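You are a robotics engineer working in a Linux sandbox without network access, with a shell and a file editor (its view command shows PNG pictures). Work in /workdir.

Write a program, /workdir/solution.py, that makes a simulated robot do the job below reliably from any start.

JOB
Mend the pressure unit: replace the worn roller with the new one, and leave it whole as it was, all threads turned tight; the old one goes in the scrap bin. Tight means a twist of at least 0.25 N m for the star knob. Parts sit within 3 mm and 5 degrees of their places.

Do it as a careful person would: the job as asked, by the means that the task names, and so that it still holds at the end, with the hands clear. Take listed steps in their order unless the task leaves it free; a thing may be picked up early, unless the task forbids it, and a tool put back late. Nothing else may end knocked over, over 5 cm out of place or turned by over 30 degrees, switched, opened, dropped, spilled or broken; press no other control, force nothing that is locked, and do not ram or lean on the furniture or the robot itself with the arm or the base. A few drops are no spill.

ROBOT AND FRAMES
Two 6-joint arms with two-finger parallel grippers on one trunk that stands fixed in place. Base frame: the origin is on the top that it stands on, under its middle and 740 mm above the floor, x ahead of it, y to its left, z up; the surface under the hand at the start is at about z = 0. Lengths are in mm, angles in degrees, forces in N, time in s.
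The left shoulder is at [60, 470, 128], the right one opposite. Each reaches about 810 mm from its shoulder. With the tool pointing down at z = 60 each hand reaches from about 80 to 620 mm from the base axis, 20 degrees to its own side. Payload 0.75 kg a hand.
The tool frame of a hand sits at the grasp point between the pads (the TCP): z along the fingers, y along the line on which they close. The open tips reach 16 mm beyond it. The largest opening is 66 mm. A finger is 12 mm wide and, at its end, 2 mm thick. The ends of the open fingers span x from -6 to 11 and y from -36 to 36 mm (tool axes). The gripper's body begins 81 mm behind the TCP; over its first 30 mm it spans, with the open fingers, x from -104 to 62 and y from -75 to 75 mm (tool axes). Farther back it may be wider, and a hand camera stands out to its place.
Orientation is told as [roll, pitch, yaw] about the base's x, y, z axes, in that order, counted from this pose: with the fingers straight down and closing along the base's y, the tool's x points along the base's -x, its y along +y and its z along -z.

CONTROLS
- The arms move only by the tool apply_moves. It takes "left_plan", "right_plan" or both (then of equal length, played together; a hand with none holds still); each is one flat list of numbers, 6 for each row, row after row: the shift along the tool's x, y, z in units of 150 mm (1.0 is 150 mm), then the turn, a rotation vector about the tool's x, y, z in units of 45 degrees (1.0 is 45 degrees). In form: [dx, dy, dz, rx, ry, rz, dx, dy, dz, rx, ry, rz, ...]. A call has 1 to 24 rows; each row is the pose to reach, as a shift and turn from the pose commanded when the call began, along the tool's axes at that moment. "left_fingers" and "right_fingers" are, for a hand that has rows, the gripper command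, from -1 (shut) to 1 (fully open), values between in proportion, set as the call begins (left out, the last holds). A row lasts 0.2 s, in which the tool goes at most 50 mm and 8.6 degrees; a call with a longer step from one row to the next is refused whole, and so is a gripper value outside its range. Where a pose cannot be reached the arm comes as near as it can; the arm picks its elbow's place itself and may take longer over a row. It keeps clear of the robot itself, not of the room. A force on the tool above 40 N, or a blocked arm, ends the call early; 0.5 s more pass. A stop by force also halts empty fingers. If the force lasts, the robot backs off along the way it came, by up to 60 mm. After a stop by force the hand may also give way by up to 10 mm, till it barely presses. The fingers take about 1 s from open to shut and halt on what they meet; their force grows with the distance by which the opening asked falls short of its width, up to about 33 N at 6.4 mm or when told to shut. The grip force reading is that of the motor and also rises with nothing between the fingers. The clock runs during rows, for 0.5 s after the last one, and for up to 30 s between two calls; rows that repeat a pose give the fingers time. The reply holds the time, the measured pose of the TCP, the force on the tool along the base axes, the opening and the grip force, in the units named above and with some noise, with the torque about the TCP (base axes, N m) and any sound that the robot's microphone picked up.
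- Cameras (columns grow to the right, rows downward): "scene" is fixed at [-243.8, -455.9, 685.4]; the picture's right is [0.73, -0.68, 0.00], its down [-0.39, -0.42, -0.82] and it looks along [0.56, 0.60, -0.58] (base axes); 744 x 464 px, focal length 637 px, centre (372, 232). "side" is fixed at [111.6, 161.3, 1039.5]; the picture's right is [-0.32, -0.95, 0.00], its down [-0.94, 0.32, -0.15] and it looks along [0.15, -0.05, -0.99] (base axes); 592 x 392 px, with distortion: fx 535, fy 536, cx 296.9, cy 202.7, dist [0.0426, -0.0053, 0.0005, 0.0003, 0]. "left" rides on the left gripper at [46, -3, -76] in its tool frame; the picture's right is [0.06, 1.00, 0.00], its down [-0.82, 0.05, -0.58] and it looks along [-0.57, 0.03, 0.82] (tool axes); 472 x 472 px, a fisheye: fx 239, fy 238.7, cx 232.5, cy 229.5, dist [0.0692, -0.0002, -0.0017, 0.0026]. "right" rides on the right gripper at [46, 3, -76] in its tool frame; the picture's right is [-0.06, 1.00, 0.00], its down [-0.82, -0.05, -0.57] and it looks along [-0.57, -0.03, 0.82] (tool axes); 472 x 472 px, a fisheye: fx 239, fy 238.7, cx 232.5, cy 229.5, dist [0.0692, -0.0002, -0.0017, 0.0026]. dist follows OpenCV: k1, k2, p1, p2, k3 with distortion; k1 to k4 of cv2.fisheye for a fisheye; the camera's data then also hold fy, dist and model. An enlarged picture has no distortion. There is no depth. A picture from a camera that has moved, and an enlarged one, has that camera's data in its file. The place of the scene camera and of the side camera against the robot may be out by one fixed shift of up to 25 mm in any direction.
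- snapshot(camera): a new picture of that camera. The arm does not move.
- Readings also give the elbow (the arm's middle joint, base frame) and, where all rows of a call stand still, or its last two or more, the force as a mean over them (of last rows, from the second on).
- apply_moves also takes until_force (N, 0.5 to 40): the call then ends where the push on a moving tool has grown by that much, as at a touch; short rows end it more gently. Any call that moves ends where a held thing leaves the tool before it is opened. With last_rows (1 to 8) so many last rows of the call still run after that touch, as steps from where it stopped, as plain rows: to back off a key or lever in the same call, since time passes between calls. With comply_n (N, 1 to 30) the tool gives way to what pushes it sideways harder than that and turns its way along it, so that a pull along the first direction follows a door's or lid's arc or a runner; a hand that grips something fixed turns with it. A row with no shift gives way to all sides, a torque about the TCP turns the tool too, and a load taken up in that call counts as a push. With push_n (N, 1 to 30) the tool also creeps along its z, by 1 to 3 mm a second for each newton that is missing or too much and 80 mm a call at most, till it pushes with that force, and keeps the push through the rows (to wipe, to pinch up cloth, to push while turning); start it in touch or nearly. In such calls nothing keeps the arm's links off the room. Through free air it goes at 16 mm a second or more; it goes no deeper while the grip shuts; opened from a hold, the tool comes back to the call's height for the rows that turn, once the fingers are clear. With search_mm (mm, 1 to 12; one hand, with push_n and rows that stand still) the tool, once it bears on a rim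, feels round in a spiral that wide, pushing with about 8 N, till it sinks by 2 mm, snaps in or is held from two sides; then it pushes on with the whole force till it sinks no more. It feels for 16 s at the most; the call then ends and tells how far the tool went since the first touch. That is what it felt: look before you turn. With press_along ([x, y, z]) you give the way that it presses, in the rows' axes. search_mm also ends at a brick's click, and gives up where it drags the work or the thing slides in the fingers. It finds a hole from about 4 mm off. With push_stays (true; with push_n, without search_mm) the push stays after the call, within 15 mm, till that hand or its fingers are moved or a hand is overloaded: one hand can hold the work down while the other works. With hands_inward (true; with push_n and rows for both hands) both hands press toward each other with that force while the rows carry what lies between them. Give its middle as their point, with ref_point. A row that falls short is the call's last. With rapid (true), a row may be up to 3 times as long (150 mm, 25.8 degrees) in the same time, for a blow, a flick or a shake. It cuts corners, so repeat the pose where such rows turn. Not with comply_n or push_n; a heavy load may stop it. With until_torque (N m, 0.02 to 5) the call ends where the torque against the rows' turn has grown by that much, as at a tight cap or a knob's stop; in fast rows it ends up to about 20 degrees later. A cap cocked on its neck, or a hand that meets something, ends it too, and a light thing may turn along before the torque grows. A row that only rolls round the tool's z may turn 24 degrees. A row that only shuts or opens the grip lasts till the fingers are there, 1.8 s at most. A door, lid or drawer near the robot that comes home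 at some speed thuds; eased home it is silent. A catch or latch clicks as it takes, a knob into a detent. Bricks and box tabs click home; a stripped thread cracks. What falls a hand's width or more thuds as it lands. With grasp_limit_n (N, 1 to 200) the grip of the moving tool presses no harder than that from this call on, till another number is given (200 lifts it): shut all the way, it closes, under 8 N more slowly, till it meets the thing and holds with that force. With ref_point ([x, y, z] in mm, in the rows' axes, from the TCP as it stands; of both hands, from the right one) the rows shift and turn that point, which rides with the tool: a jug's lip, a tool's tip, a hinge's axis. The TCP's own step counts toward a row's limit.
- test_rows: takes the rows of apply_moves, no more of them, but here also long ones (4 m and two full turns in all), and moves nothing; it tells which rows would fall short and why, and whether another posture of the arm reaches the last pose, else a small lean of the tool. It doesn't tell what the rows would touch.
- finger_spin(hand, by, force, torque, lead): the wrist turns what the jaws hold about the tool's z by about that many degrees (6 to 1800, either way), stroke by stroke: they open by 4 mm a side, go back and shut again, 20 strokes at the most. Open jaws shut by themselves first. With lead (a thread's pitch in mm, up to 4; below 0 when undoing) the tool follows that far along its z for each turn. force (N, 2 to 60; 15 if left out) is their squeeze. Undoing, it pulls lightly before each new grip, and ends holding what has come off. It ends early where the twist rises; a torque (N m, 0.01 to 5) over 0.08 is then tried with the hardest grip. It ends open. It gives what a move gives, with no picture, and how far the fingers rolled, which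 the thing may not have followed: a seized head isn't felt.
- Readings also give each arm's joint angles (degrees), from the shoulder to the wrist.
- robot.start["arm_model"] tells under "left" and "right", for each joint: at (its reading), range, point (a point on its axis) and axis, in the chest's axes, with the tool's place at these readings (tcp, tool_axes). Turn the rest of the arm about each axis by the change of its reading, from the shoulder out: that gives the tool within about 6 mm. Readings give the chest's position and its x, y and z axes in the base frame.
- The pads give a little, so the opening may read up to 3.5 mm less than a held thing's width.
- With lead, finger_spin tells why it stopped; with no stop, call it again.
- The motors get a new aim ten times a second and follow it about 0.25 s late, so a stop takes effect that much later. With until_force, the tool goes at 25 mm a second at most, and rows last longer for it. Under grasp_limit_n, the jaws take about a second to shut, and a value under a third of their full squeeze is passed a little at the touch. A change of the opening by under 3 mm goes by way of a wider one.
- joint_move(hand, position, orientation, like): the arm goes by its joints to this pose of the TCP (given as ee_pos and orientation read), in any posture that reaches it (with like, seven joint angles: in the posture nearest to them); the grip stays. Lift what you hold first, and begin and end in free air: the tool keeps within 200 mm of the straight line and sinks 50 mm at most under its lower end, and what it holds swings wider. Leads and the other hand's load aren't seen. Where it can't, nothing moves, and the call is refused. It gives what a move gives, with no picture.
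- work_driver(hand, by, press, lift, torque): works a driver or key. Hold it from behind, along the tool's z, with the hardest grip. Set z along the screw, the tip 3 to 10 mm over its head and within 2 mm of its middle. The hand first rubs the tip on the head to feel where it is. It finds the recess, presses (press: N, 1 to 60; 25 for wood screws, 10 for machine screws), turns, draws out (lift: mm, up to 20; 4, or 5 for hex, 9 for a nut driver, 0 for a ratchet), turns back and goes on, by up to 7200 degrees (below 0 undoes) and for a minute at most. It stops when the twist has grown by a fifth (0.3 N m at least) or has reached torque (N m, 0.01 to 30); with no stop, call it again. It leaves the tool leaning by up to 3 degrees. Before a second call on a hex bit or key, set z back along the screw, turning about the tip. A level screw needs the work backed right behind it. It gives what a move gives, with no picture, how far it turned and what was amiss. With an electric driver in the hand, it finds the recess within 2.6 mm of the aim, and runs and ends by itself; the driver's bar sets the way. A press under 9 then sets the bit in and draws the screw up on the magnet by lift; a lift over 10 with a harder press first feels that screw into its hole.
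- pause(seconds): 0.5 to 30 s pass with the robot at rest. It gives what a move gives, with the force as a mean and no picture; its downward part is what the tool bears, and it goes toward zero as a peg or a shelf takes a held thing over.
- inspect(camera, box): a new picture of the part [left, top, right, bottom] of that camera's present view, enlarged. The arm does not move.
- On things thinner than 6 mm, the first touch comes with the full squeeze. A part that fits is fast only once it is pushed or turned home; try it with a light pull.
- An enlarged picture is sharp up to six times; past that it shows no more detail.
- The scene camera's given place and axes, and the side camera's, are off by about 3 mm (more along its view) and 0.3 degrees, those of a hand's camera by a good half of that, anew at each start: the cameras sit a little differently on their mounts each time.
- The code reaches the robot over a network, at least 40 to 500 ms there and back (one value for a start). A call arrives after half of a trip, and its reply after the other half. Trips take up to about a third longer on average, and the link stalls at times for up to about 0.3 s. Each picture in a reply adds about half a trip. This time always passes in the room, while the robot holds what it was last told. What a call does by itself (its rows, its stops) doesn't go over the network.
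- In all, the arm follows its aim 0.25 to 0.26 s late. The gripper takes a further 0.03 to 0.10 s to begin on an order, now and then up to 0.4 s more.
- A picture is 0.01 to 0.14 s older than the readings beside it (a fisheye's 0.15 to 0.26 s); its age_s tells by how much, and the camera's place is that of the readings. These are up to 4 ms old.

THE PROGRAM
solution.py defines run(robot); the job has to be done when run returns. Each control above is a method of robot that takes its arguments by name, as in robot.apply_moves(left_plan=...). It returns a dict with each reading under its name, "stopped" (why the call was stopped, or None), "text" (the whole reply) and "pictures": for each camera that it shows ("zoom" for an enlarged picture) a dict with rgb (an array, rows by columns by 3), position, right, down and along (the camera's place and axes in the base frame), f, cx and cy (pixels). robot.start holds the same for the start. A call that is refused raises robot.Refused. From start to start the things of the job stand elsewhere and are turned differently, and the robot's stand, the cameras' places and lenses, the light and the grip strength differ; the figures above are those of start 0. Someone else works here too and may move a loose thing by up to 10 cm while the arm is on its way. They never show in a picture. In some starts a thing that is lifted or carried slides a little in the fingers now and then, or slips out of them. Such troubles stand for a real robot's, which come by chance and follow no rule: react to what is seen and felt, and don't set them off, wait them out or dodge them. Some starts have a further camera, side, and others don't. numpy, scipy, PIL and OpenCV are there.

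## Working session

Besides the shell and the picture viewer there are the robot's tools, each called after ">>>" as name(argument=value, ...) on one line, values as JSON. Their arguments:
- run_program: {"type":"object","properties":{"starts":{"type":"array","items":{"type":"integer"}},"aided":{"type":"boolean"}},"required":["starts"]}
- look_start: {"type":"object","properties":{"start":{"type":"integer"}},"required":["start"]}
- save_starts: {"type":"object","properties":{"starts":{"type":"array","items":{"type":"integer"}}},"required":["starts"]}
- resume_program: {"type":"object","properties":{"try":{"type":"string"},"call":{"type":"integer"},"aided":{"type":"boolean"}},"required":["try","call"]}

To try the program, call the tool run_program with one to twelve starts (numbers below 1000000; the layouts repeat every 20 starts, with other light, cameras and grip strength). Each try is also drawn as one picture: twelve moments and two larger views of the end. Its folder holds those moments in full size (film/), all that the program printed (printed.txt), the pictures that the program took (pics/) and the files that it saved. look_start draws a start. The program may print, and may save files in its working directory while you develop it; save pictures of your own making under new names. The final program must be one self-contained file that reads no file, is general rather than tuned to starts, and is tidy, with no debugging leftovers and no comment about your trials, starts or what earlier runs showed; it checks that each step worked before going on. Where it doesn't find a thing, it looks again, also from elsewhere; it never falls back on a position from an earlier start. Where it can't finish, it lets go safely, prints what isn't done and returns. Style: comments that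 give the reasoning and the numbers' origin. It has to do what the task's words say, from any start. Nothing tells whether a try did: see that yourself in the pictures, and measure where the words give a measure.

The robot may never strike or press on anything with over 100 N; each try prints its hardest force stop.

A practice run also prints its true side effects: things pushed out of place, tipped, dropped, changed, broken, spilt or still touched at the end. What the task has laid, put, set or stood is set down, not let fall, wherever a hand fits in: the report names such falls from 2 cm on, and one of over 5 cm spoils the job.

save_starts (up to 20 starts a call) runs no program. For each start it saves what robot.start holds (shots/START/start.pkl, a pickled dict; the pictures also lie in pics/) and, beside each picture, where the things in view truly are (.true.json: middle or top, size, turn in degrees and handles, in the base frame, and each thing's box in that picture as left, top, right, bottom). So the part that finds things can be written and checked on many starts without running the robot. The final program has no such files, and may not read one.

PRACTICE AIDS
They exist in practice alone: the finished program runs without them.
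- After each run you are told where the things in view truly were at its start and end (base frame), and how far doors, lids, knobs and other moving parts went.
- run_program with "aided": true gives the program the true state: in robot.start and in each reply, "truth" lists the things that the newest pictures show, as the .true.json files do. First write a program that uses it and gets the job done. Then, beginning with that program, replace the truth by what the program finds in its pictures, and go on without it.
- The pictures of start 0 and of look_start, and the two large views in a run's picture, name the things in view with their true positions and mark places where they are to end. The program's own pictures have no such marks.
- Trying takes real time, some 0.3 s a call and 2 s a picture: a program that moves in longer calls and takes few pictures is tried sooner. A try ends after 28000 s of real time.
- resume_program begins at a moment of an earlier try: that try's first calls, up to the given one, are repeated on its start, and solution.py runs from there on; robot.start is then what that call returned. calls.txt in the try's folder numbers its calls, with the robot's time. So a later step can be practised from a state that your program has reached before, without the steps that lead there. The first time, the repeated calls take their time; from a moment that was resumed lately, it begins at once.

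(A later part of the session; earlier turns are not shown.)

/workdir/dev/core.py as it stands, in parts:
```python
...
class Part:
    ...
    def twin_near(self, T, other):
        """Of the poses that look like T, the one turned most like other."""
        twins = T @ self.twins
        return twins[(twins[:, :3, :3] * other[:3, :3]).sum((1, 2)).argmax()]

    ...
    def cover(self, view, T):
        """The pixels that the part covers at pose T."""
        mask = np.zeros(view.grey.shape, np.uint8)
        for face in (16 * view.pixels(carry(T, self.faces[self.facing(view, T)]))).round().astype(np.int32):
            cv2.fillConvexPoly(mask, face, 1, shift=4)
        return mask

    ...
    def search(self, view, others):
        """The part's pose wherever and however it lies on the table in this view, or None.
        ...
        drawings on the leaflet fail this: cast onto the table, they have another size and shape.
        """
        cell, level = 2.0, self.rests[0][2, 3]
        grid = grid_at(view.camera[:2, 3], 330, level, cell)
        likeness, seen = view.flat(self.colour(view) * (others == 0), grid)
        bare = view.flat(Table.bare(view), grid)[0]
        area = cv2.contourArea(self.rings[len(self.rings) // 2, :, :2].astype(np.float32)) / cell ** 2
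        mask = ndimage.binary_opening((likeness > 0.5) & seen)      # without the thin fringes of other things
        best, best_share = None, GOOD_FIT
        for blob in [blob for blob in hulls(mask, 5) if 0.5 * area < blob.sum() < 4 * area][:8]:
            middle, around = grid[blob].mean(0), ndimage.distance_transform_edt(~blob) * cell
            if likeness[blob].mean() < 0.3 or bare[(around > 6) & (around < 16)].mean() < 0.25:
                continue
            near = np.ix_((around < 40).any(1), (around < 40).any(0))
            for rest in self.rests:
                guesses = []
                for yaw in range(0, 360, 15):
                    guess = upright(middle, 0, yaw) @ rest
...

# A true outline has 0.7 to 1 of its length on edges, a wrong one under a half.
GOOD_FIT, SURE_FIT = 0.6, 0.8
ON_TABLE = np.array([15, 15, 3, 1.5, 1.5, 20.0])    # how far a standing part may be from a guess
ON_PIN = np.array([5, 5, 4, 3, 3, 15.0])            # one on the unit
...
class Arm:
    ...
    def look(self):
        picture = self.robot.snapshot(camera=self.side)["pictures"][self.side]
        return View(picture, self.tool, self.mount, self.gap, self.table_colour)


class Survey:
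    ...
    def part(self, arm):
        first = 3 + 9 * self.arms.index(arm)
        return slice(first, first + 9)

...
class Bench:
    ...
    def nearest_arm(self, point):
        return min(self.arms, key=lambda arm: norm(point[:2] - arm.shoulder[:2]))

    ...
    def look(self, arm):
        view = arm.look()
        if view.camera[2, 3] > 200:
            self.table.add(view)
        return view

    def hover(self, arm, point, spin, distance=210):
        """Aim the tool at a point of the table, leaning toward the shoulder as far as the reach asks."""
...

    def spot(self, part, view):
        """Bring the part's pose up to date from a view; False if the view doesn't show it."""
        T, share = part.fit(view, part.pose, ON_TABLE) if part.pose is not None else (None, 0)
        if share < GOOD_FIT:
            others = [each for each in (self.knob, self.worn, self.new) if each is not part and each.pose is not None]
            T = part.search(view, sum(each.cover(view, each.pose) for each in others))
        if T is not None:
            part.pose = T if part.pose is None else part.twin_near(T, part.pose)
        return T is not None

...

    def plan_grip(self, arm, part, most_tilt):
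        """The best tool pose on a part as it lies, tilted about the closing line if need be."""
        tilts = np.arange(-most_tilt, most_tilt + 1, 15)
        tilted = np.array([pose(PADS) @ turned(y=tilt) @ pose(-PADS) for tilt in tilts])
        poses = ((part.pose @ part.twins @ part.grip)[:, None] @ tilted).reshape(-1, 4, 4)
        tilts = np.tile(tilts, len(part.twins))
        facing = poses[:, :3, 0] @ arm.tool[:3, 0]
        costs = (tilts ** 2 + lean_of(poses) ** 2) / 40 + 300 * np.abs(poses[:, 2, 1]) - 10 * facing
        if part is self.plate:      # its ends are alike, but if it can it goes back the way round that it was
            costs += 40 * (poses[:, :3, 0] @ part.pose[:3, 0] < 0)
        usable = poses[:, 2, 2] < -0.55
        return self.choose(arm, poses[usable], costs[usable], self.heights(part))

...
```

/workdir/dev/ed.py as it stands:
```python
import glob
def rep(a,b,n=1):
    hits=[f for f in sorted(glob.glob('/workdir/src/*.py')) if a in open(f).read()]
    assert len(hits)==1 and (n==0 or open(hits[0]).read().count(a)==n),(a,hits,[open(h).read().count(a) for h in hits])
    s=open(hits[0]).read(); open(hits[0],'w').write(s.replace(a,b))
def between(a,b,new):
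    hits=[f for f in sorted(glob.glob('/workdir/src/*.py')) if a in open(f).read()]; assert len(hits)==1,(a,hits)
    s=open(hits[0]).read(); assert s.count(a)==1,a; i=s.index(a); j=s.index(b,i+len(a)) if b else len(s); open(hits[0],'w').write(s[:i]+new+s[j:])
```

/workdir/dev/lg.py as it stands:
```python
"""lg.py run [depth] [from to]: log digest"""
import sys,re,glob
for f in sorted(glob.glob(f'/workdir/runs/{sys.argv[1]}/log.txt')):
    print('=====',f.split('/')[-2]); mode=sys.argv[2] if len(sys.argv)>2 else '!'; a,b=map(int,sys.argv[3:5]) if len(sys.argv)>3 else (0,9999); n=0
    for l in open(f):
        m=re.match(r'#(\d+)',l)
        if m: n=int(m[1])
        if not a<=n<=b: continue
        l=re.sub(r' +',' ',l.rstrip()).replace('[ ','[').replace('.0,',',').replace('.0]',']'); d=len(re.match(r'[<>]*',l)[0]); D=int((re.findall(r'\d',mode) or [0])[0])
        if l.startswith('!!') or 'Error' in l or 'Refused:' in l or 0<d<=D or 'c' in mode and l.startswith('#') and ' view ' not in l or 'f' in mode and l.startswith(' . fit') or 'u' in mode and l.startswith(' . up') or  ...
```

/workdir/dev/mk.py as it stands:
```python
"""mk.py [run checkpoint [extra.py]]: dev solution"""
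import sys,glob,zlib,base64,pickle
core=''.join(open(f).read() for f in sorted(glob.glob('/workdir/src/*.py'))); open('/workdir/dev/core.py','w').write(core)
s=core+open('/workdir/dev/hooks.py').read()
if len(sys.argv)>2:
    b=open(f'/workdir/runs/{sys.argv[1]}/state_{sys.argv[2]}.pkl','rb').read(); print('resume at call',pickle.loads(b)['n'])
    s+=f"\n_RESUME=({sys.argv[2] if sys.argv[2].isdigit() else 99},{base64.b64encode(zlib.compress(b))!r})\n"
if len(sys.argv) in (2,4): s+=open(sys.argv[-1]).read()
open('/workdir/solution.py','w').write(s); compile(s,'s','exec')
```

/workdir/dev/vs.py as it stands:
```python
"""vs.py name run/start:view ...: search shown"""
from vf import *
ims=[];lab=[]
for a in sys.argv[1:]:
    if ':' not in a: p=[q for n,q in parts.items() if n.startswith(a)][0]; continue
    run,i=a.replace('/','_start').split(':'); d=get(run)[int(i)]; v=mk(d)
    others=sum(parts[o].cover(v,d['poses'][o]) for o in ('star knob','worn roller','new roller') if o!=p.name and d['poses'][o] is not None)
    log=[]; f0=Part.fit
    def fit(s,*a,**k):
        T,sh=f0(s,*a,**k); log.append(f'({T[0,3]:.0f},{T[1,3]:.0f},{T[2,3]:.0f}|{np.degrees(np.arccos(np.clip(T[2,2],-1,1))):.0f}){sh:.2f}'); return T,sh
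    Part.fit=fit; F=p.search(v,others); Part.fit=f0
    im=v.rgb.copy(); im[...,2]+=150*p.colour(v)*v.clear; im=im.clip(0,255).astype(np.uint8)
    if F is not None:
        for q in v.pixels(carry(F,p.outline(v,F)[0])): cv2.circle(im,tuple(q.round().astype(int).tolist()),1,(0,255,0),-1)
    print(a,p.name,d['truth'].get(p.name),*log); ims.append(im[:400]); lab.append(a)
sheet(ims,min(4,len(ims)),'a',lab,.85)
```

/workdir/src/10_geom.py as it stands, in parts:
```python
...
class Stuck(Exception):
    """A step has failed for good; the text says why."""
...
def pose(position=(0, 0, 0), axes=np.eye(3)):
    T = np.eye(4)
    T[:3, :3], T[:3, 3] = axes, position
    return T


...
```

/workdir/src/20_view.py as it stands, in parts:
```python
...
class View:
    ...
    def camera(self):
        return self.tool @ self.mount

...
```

View /workdir/view/a.png

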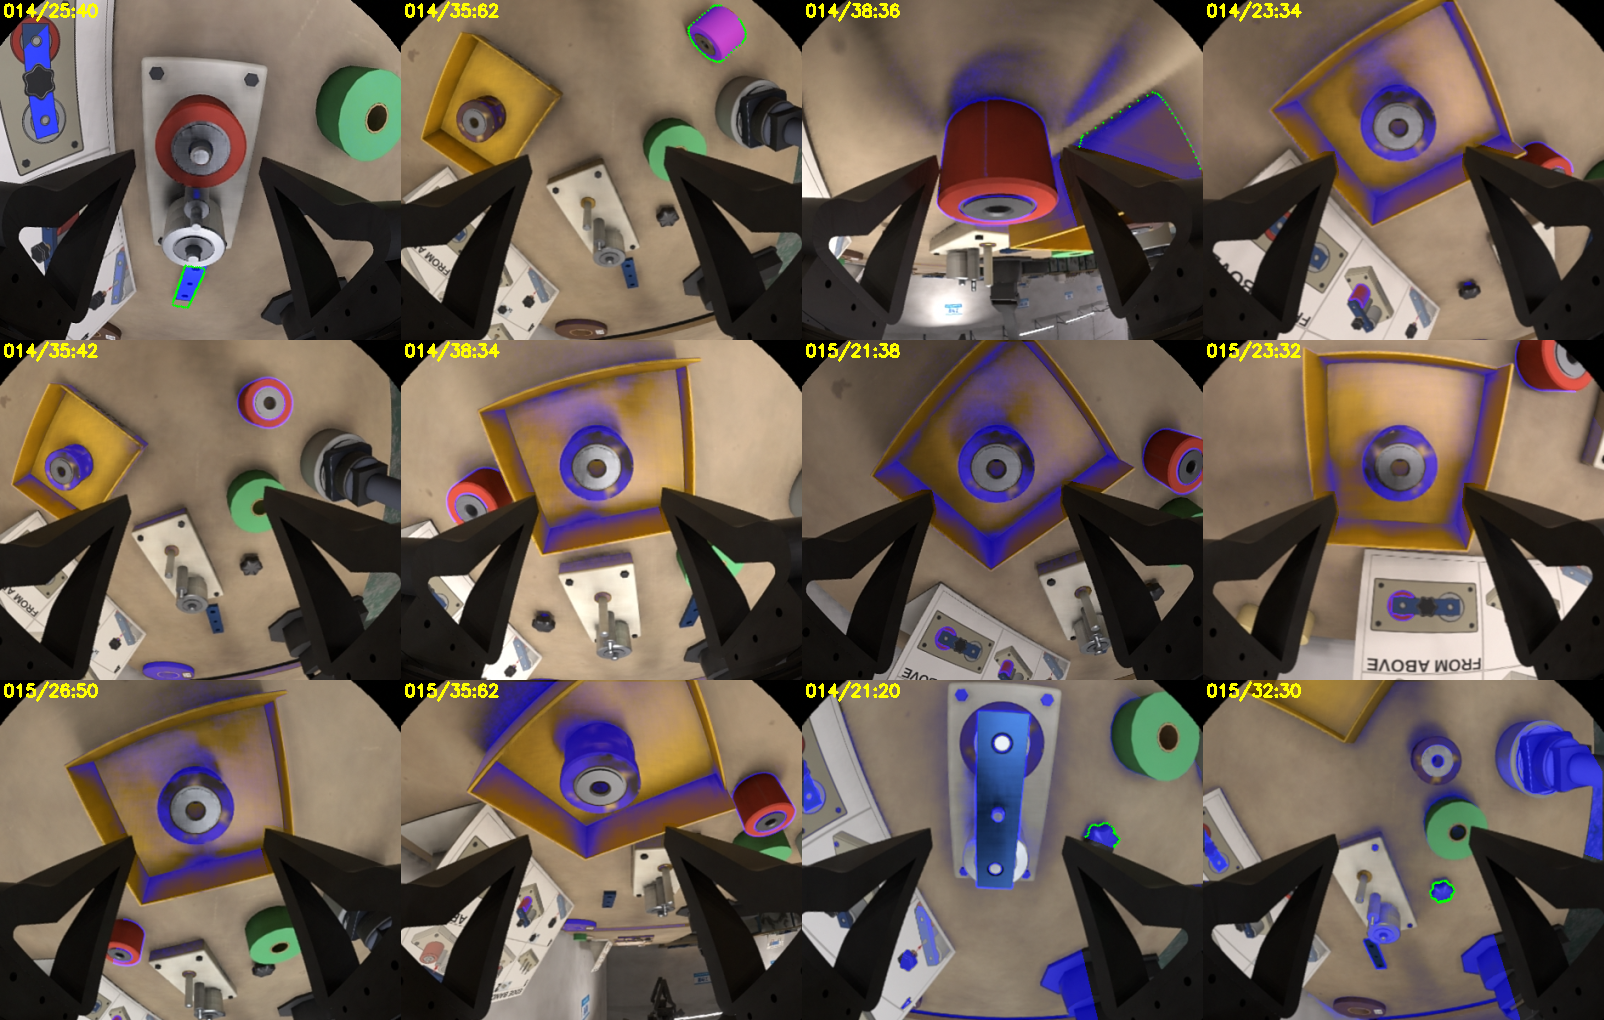

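```bash
cd /workdir/dev && cat > /tmp/p1.py <<'EOF'
from ed import *
between('''                overlap, guess = max(guesses''','''        return best
''','''                for overlap, guess in sorted(guesses, key=lambda pair: -pair[0])[:3]:
                    T, share = self.fit(view, guess, ON_TABLE) if overlap > 0.6 else (guess, 0)
                    share -= 0.02 * abs(T[2, 3] - rest[2, 3]) + 0.08 * (rest is not self.rests[0])
                    if share > best_share:
                        best, best_share = T, share
''')
EOF
python3 - < /tmp/p1.py && cd .. && python3 dev/mk.py && time OMP_NUM_THREADS=1 timeout 560 python3 dev/ts.py '01[45]*' 2 star;  python3 dev/vs.py star 014/21:20 015/32:30 016/25:3 016/25:4 016/25:5 016/25:6
```

```text
('star knob', 'POSE') 10 014/35:42 014/35:62 014/35:88 014/38:66 015/32:20 015/32:40 015/32:78 015/32:126 015/35:18 015/35:48
('star knob', 'ok') 34 
014/21:20 star knob ([161.0, 143.0, 13.0], -162.0, 0) (166,144,13|0)0.40 (163,145,12|0)0.73 (163,145,12|0)0.77 (163,139,15|50)0.74 (164,139,15|50)0.42 (163,139,15|50)0.75 (171,142,19|90)0.60 (171,142,19|90)0.58 (165,138,18|90)0.62 (158,148,13|180)0.81 (158,148,13|180)0.77 (160,145,13|180)0.43 (115,389,12|0)0.33 (116,394,13|0)0.28 (113,395,13|0)0.29 (110,385,15|50)0.28 (113,386,15|50)0.17 (110,387,15|50)0.28 (132,399,18|90)0.16 (116,382,18|90)0.29 (137,403,19|90)0.18 (109,398,13|180)0.20 (108,400,13|180)0.20 (112,401,13|180)0.18
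015/32:30 star knob ([170.0, 183.0, 13.0], -119.0, 0) (173,176,12|0)0.42 (175,180,11|0)0.97 (175,180,11|0)0.93 (172,178,15|50)0.57 (172,178,15|50)0.55 (179,178,15|50)0.56 (174,173,18|90)0.74 (174,181,18|90)0.75 (176,173,18|90)0.71 (175,186,12|180)0.96 (175,186,12|180)0.95 (175,186,12|180)0.95 (120,-26,12|0)0.34 (121,-26,12|0)0.39 (121,-29,13|0)0.35 (122,-25,16|50)0.35 (122,-28,15|50)0.38 (123,-24,16|50)0.35 (121,-26,18|90)0.38 (121,-29,19|90)0.33 (122,-22,18|90)0.38 (119,-27,13|180)0.36 (119,-26,13|180)0.38 (119,-24,12|180)0.41
016/25:3 star knob ([225.0, 169.0, 15.0], -115.0, 51) (232,168,12|0)0.42 (231,168,12|0)0.33 (232,168,12|0)0.45 (227,170,13|51)0.80 (227,170,13|51)0.80 (231,167,14|50)0.32 (228,167,19|90)0.42 (228,167,19|90)0.42 (227,170,17|90)0.45 (230,171,12|180)0.40 (231,171,12|180)0.32 (231,170,12|180)0.45
016/25:4 star knob ([225.0, 169.0, 15.0], -115.0, 51) (231,168,12|0)0.49 (231,168,12|0)0.47 (231,169,12|0)0.43 (226,170,13|50)0.88 (226,170,13|50)0.89 (226,170,13|50)0.90 (226,170,18|90)0.47 (226,170,18|90)0.50 (228,168,18|90)0.49 (231,169,12|180)0.47 (231,167,13|180)0.55 (227,170,12|180)0.44
016/25:5 star knob ([225.0, 169.0, 15.0], -115.0, 51) (36,18,12|0)0.49 (36,18,12|0)0.44 (36,19,12|0)0.44 (37,19,15|50)0.30 (39,14,15|50)0.35 (41,-1,15|50)0.57 (38,11,18|90)0.38 (38,9,18|90)0.41 (38,7,18|90)0.38 (32,13,12|180)0.31 (33,10,12|180)0.36 (31,15,12|180)0.30 (231,168,12|0)0.37 (232,167,12|0)0.33 (232,168,12|0)0.38 (227,169,12|51)0.79 (227,169,12|51)0.79 (227,169,12|51)0.79 (227,170,17|90)0.47 (227,170,18|90)0.41 (227,170,18|90)0.50 (232,168,12|180)0.38 (227,169,12|180)0.33 (231,164,13|180)0.39
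016/25:6 star knob ([225.0, 169.0, 15.0], -115.0, 51) (35,380,12|0)0.44 (38,380,12|0)0.36 (35,381,13|0)0.41 (34,383,15|50)0.47 (35,382,15|50)0.48 (34,383,15|50)0.43 (34,378,18|90)0.56 (31,382,18|90)0.53 (32,379,18|90)0.40 (26,388,12|180)0.32 (27,387,12|180)0.31 (23,386,13|180)0.33 (231,168,12|0)0.49 (230,168,12|0)0.38 (232,168,12|0)0.49 (227,170,13|51)0.84 (227,170,13|51)0.85 (231,168,14|50)0.40 (226,171,18|90)0.42 (226,171,18|90)0.40 (231,168,18|90)0.47 (230,171,12|180)0.42 (228,168,12|180)0.31 (232,169,14|180)0.42
real	0m54.600s
user	1m20.012s
sys	0m0.552s
```

```bash
cd /workdir && python3 dev/vs.py star 014/35:42 014/35:88 014/38:66 015/32:20 015/32:40 015/32:126 015/35:18 015/35:48 | cut -c1-330
```

```text
014/35:42 star knob ([165.0, 147.0, 13.0], -139.0, 0) (171,146,13|0)0.65 (171,146,13|0)0.67 (171,139,13|0)0.55 (174,145,16|50)0.51 (175,143,15|50)0.53 (168,143,15|50)0.61 (167,145,19|90)0.51 (168,135,18|90)0.47 (166,145,19|90)0.52 (171,155,13|180)0.91 (171,155,13|180)0.91 (171,155,13|180)0.91
014/35:88 star knob ([165.0, 147.0, 13.0], -139.0, 0) (172,149,13|0)0.57 (168,149,13|0)0.76 (168,149,13|0)0.78 (170,143,15|50)0.58 (170,143,15|50)0.60 (170,143,15|50)0.48 (172,143,18|90)0.73 (172,143,18|90)0.71 (172,143,18|90)0.77 (163,152,13|180)0.90 (161,149,13|180)0.37 (162,152,13|180)0.90
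014/38:66 star knob ([449.0, 175.0, 13.0], -139.0, 0) (456,173,11|0)0.79 (456,173,11|0)0.83 (456,173,11|0)0.77 (455,175,15|50)0.55 (458,173,14|50)0.56 (455,175,15|50)0.51 (449,170,19|90)0.52 (449,170,19|90)0.57 (449,170,19|90)0.62 (461,175,13|180)0.89 (460,175,13|180)0.88 (461,175,13|180)0.89
015/32:20 star knob ([170.0, 183.0, 13.0], -119.0, 0) (135,411,13|0)0.27 (134,409,13|0)0.21 (134,409,13|0)0.20 (147,422,15|50)0.23 (148,424,15|50)0.23 (134,403,15|50)0.33 (147,423,19|90)0.18 (147,425,19|90)0.25 (150,424,19|90)0.22 (130,414,12|180)0.16 (135,418,12|180)0.15 (129,417,13|180)0.19 (168,182,12|0)0.85 (168,182,12|0)0.8
015/32:40 star knob ([170.0, 183.0, 13.0], -119.0, 0) (179,167,13|0)0.38 (178,170,13|0)0.43 (180,165,12|0)0.53 (176,168,15|50)0.58 (176,168,15|50)0.56 (176,168,15|50)0.59 (180,171,19|90)0.55 (180,172,19|90)0.59 (181,170,19|90)0.46 (176,182,12|180)0.75 (176,181,12|180)0.72 (176,182,12|180)0.76
015/32:126 star knob ([170.0, 183.0, 13.0], -119.0, 0) (319,134,13|0)0.67 (321,134,13|0)0.57 (318,134,13|0)0.72 (323,150,15|50)0.68 (323,151,15|50)0.73 (320,134,16|50)0.78 (317,138,19|90)0.76 (317,139,19|90)0.79 (325,146,18|90)0.75 (328,139,13|180)0.50 (328,139,13|180)0.61 (328,139,13|180)0.48 (166,177,13|0)0.82 (163,186,13|0)0.
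015/35:18 star knob ([164.0, 148.0, 13.0], -139.0, 0) (171,150,13|0)0.62 (168,148,13|0)0.44 (169,147,13|0)0.33 (173,145,15|50)0.62 (170,144,15|50)0.59 (170,145,15|50)0.72 (165,145,18|90)0.49 (172,144,19|90)0.61 (172,143,19|90)0.60 (162,151,12|180)0.48 (161,153,13|180)0.84 (164,151,13|180)0.34
015/35:48 star knob ([164.0, 148.0, 13.0], -139.0, 0) (173,141,13|0)0.55 (173,141,13|0)0.51 (173,141,13|0)0.52 (177,138,15|50)0.44 (178,139,15|50)0.48 (169,146,15|50)0.61 (176,147,18|90)0.47 (168,145,19|90)0.53 (172,139,18|90)0.34 (164,158,12|180)0.73 (168,155,13|180)0.57 (164,158,12|180)0.72
```

View /workdir/view/a.png

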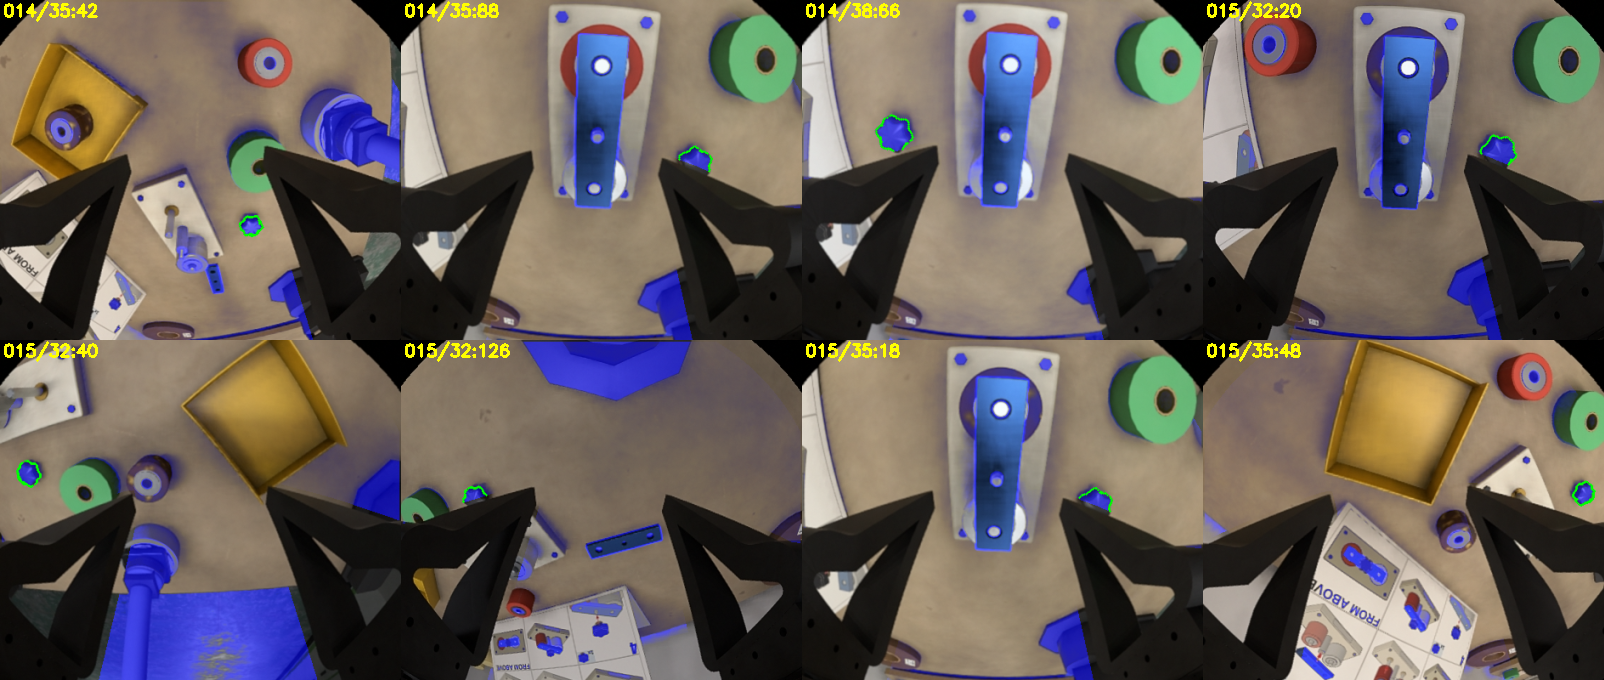

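```bash
cd /workdir/dev && cat > /tmp/p1.py <<'EOF'
from ed import *
rep('''        best, best_share = None, GOOD_FIT
''','''        found = [(0.0, None)]
''')
between('''                    share -= 0.02 * abs(T[2, 3]''','''

# A true outline''','''                    share -= 0.02 * abs(T[2, 3] - rest[2, 3])
                    if share > GOOD_FIT:    # from afar the poses look alike, and the proper one is the likeliest
                        found.append((share - (rest is not self.rests[0]) * norm(middle - view.camera[:3, 3]) / 1200, T))
        return max(found, key=lambda pair: pair[0])[1]
''')
between('''    def spot(self, part, view):''','''    def plan_grip''','''    def spot(self, part, view, anew=False):
        """Bring the part's pose up to date from a view; False if the view doesn't show it."""
        T, share = (None, 0) if anew or part.pose is None else part.fit(view, part.pose, ON_TABLE)
        if share < GOOD_FIT:
            others = [each for each in (self.knob, self.worn, self.new) if each is not part and each.pose is not None]
            T = part.search(view, sum(each.cover(view, each.pose) for each in others))
        if T is not None:
            part.pose = T if part.pose is None else part.twin_near(T, part.pose)
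        return T is not None

    def find(self, part):
        """Look where the part was last, then over the rest of the table, then from other sides."""
        def seen(place, spin, distance, anew):
            arm = self.nearest_arm(place)
            self.hover(arm, place, spin, distance)
            return self.spot(part, self.look(arm), anew)

        places = [np.array([x, y]) for y in (-100, 100, -300, 300) for x in (380, 200)]
        if part.pose is not None:
            last = np.clip(part.pose[:2, 3], [180, -400], [420, 400])
            places = [last] + sorted(places, key=lambda place: norm(place - last))
        for spin, place in itertools.product((0, 110, -110), places):
            if seen(place, spin, 210, False):       # what seems to have tipped over gets a closer look
                if part.pose[2, 2] > 0.9 or seen(np.clip(part.pose[:2, 3], [150, -450], [500, 450]), spin, 140, True):
                    return
        raise Stuck(f"the {part.name} is nowhere to be seen")

''')
EOF
python3 - < /tmp/p1.py && cd .. && python3 dev/mk.py && time OMP_NUM_THREADS=1 timeout 560 python3 dev/ts.py '01[45]*' 2 star
```

```text
('star knob', 'FALSE') 3 015/24:30 015/32:42 015/35:54
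('star knob', 'POSE') 5 015/32:40 015/32:132 015/35:18 015/35:36 015/35:48
('star knob', 'ok') 41 
real	1m13.742s
user	1m46.182s
sys	0m0.709s
```

>>> run_program(starts=[21,32], aided=true)

```text
start 21: the program ran to its end; ended at 656 s after 419 calls; force stops 0; side effects: none; picture: runs/017_start21/film.png
truly, at the start (base frame, mm): steel roller middle [280.0, 145.0, 51.0], turned -90.0 degrees; new roller middle [147.0, -86.0, 23.0], turned 19.0 degrees; bridge plate middle [280.0, 100.0, 79.0], turned -90.0 degrees; star knob middle [280.0, 100.0, 96.0], turned -90.0 degrees; worn roller middle [280.0, 55.0, 51.0], turned -90.0 degrees; scrap bin top [311.0, -146.0, 4.0], turned -71.0 degrees; scrap bin middle [311.0, -146.0, 25.0], turned -71.0 degrees; leaflet middle [494.0, 206.0, 133.0], turned -74.0 degrees; pressure unit base middle [280.0, 100.0, 46.0], turned -90.0 degrees; label roll middle [130.0, 20.0, 20.0], turned -90.0 degrees; glue slug middle [630.0, -380.0, 25.0], turned -90.0 degrees
truly, at the end (base frame, mm): steel roller middle [280.0, 145.0, 51.0], turned -90.0 degrees; new roller middle [280.0, 55.0, 51.0], turned -130.0 degrees; bridge plate middle [280.0, 100.0, 79.0], turned -90.0 degrees; star knob middle [280.0, 100.0, 96.0], turned 32.0 degrees; worn roller middle [314.0, -145.0, 27.0], turned 160.0 degrees; scrap bin top [311.0, -145.0, 4.0], turned -71.0 degrees; scrap bin middle [311.0, -145.0, 25.0], turned -71.0 degrees; leaflet middle [494.0, 206.0, 133.0], turned -74.0 degrees; pressure unit base middle [280.0, 100.0, 46.0], turned -90.0 degrees; label roll middle [130.0, 20.0, 20.0], turned -90.0 degrees; glue slug middle [630.0, -380.0, 25.0], turned -90.0 degrees
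The unit is mended, and the worn roller is in the scrap bin.
calls 419 t 655.9 cpu 14

start 32: the program ran to its end; ended at 692 s after 418 calls; force stops 0; side effects: none; picture: runs/017_start32/film.png
truly, at the start (base frame, mm): steel roller middle [280.0, 195.0, 51.0], turned -90.0 degrees; new roller middle [397.0, 79.0, 23.0], turned -179.0 degrees; bridge plate middle [280.0, 150.0, 79.0], turned -90.0 degrees; star knob middle [280.0, 150.0, 96.0], turned -90.0 degrees; worn roller middle [280.0, 105.0, 51.0], turned -90.0 degrees; scrap bin top [204.0, -181.0, 4.0], turned -52.0 degrees; pressure unit base middle [280.0, 150.0, 46.0], turned -90.0 degrees; scrap bin middle [204.0, -181.0, 25.0], turned -52.0 degrees; leaflet middle [554.0, 87.0, 133.0], turned -92.0 degrees; label roll middle [130.0, 70.0, 20.0], turned -90.0 degrees; glue slug middle [630.0, -330.0, 25.0], turned -90.0 degrees
truly, at the end (base frame, mm): steel roller middle [280.0, 195.0, 51.0], turned -90.0 degrees; new roller middle [280.0, 105.0, 51.0], turned 39.0 degrees; bridge plate middle [280.0, 150.0, 79.0], turned -90.0 degrees; star knob middle [280.0, 150.0, 96.0], turned 149.0 degrees; worn roller middle [209.0, -182.0, 27.0], turned -162.0 degrees; scrap bin top [204.0, -181.0, 4.0], turned -52.0 degrees; pressure unit base middle [280.0, 150.0, 46.0], turned -90.0 degrees; scrap bin middle [204.0, -181.0, 25.0], turned -52.0 degrees; label roll middle [130.0, 70.0, 20.0], turned -90.0 degrees; leaflet middle [554.0, 87.0, 133.0], turned -92.0 degrees; glue slug middle [630.0, -330.0, 25.0], turned -90.0 degrees
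The unit is mended, and the worn roller is in the scrap bin.
calls 418 t 692.0 cpu 17
```

```bash
cd /workdir && python3 dev/lg.py '017*'; python3 dev/vs.py star 015/24:30 015/32:42 015/35:54 | cut -c1-100
```

```text
===== 017_start21
===== 017_start32
015/24:30 star knob ([223.0, 188.0, 13.0], -100.0, 0) (227,194,12|0)0.53 (224,186,14|0)0.41 (226,184
015/32:42 star knob ([170.0, 183.0, 13.0], -119.0, 0) (111,-12,15|50)0.64 (111,-13,15|50)0.63 (112,-
015/35:54 star knob ([164.0, 148.0, 13.0], -139.0, 0) (382,216,14|0)0.54 (382,216,14|0)0.49 (382,216
```

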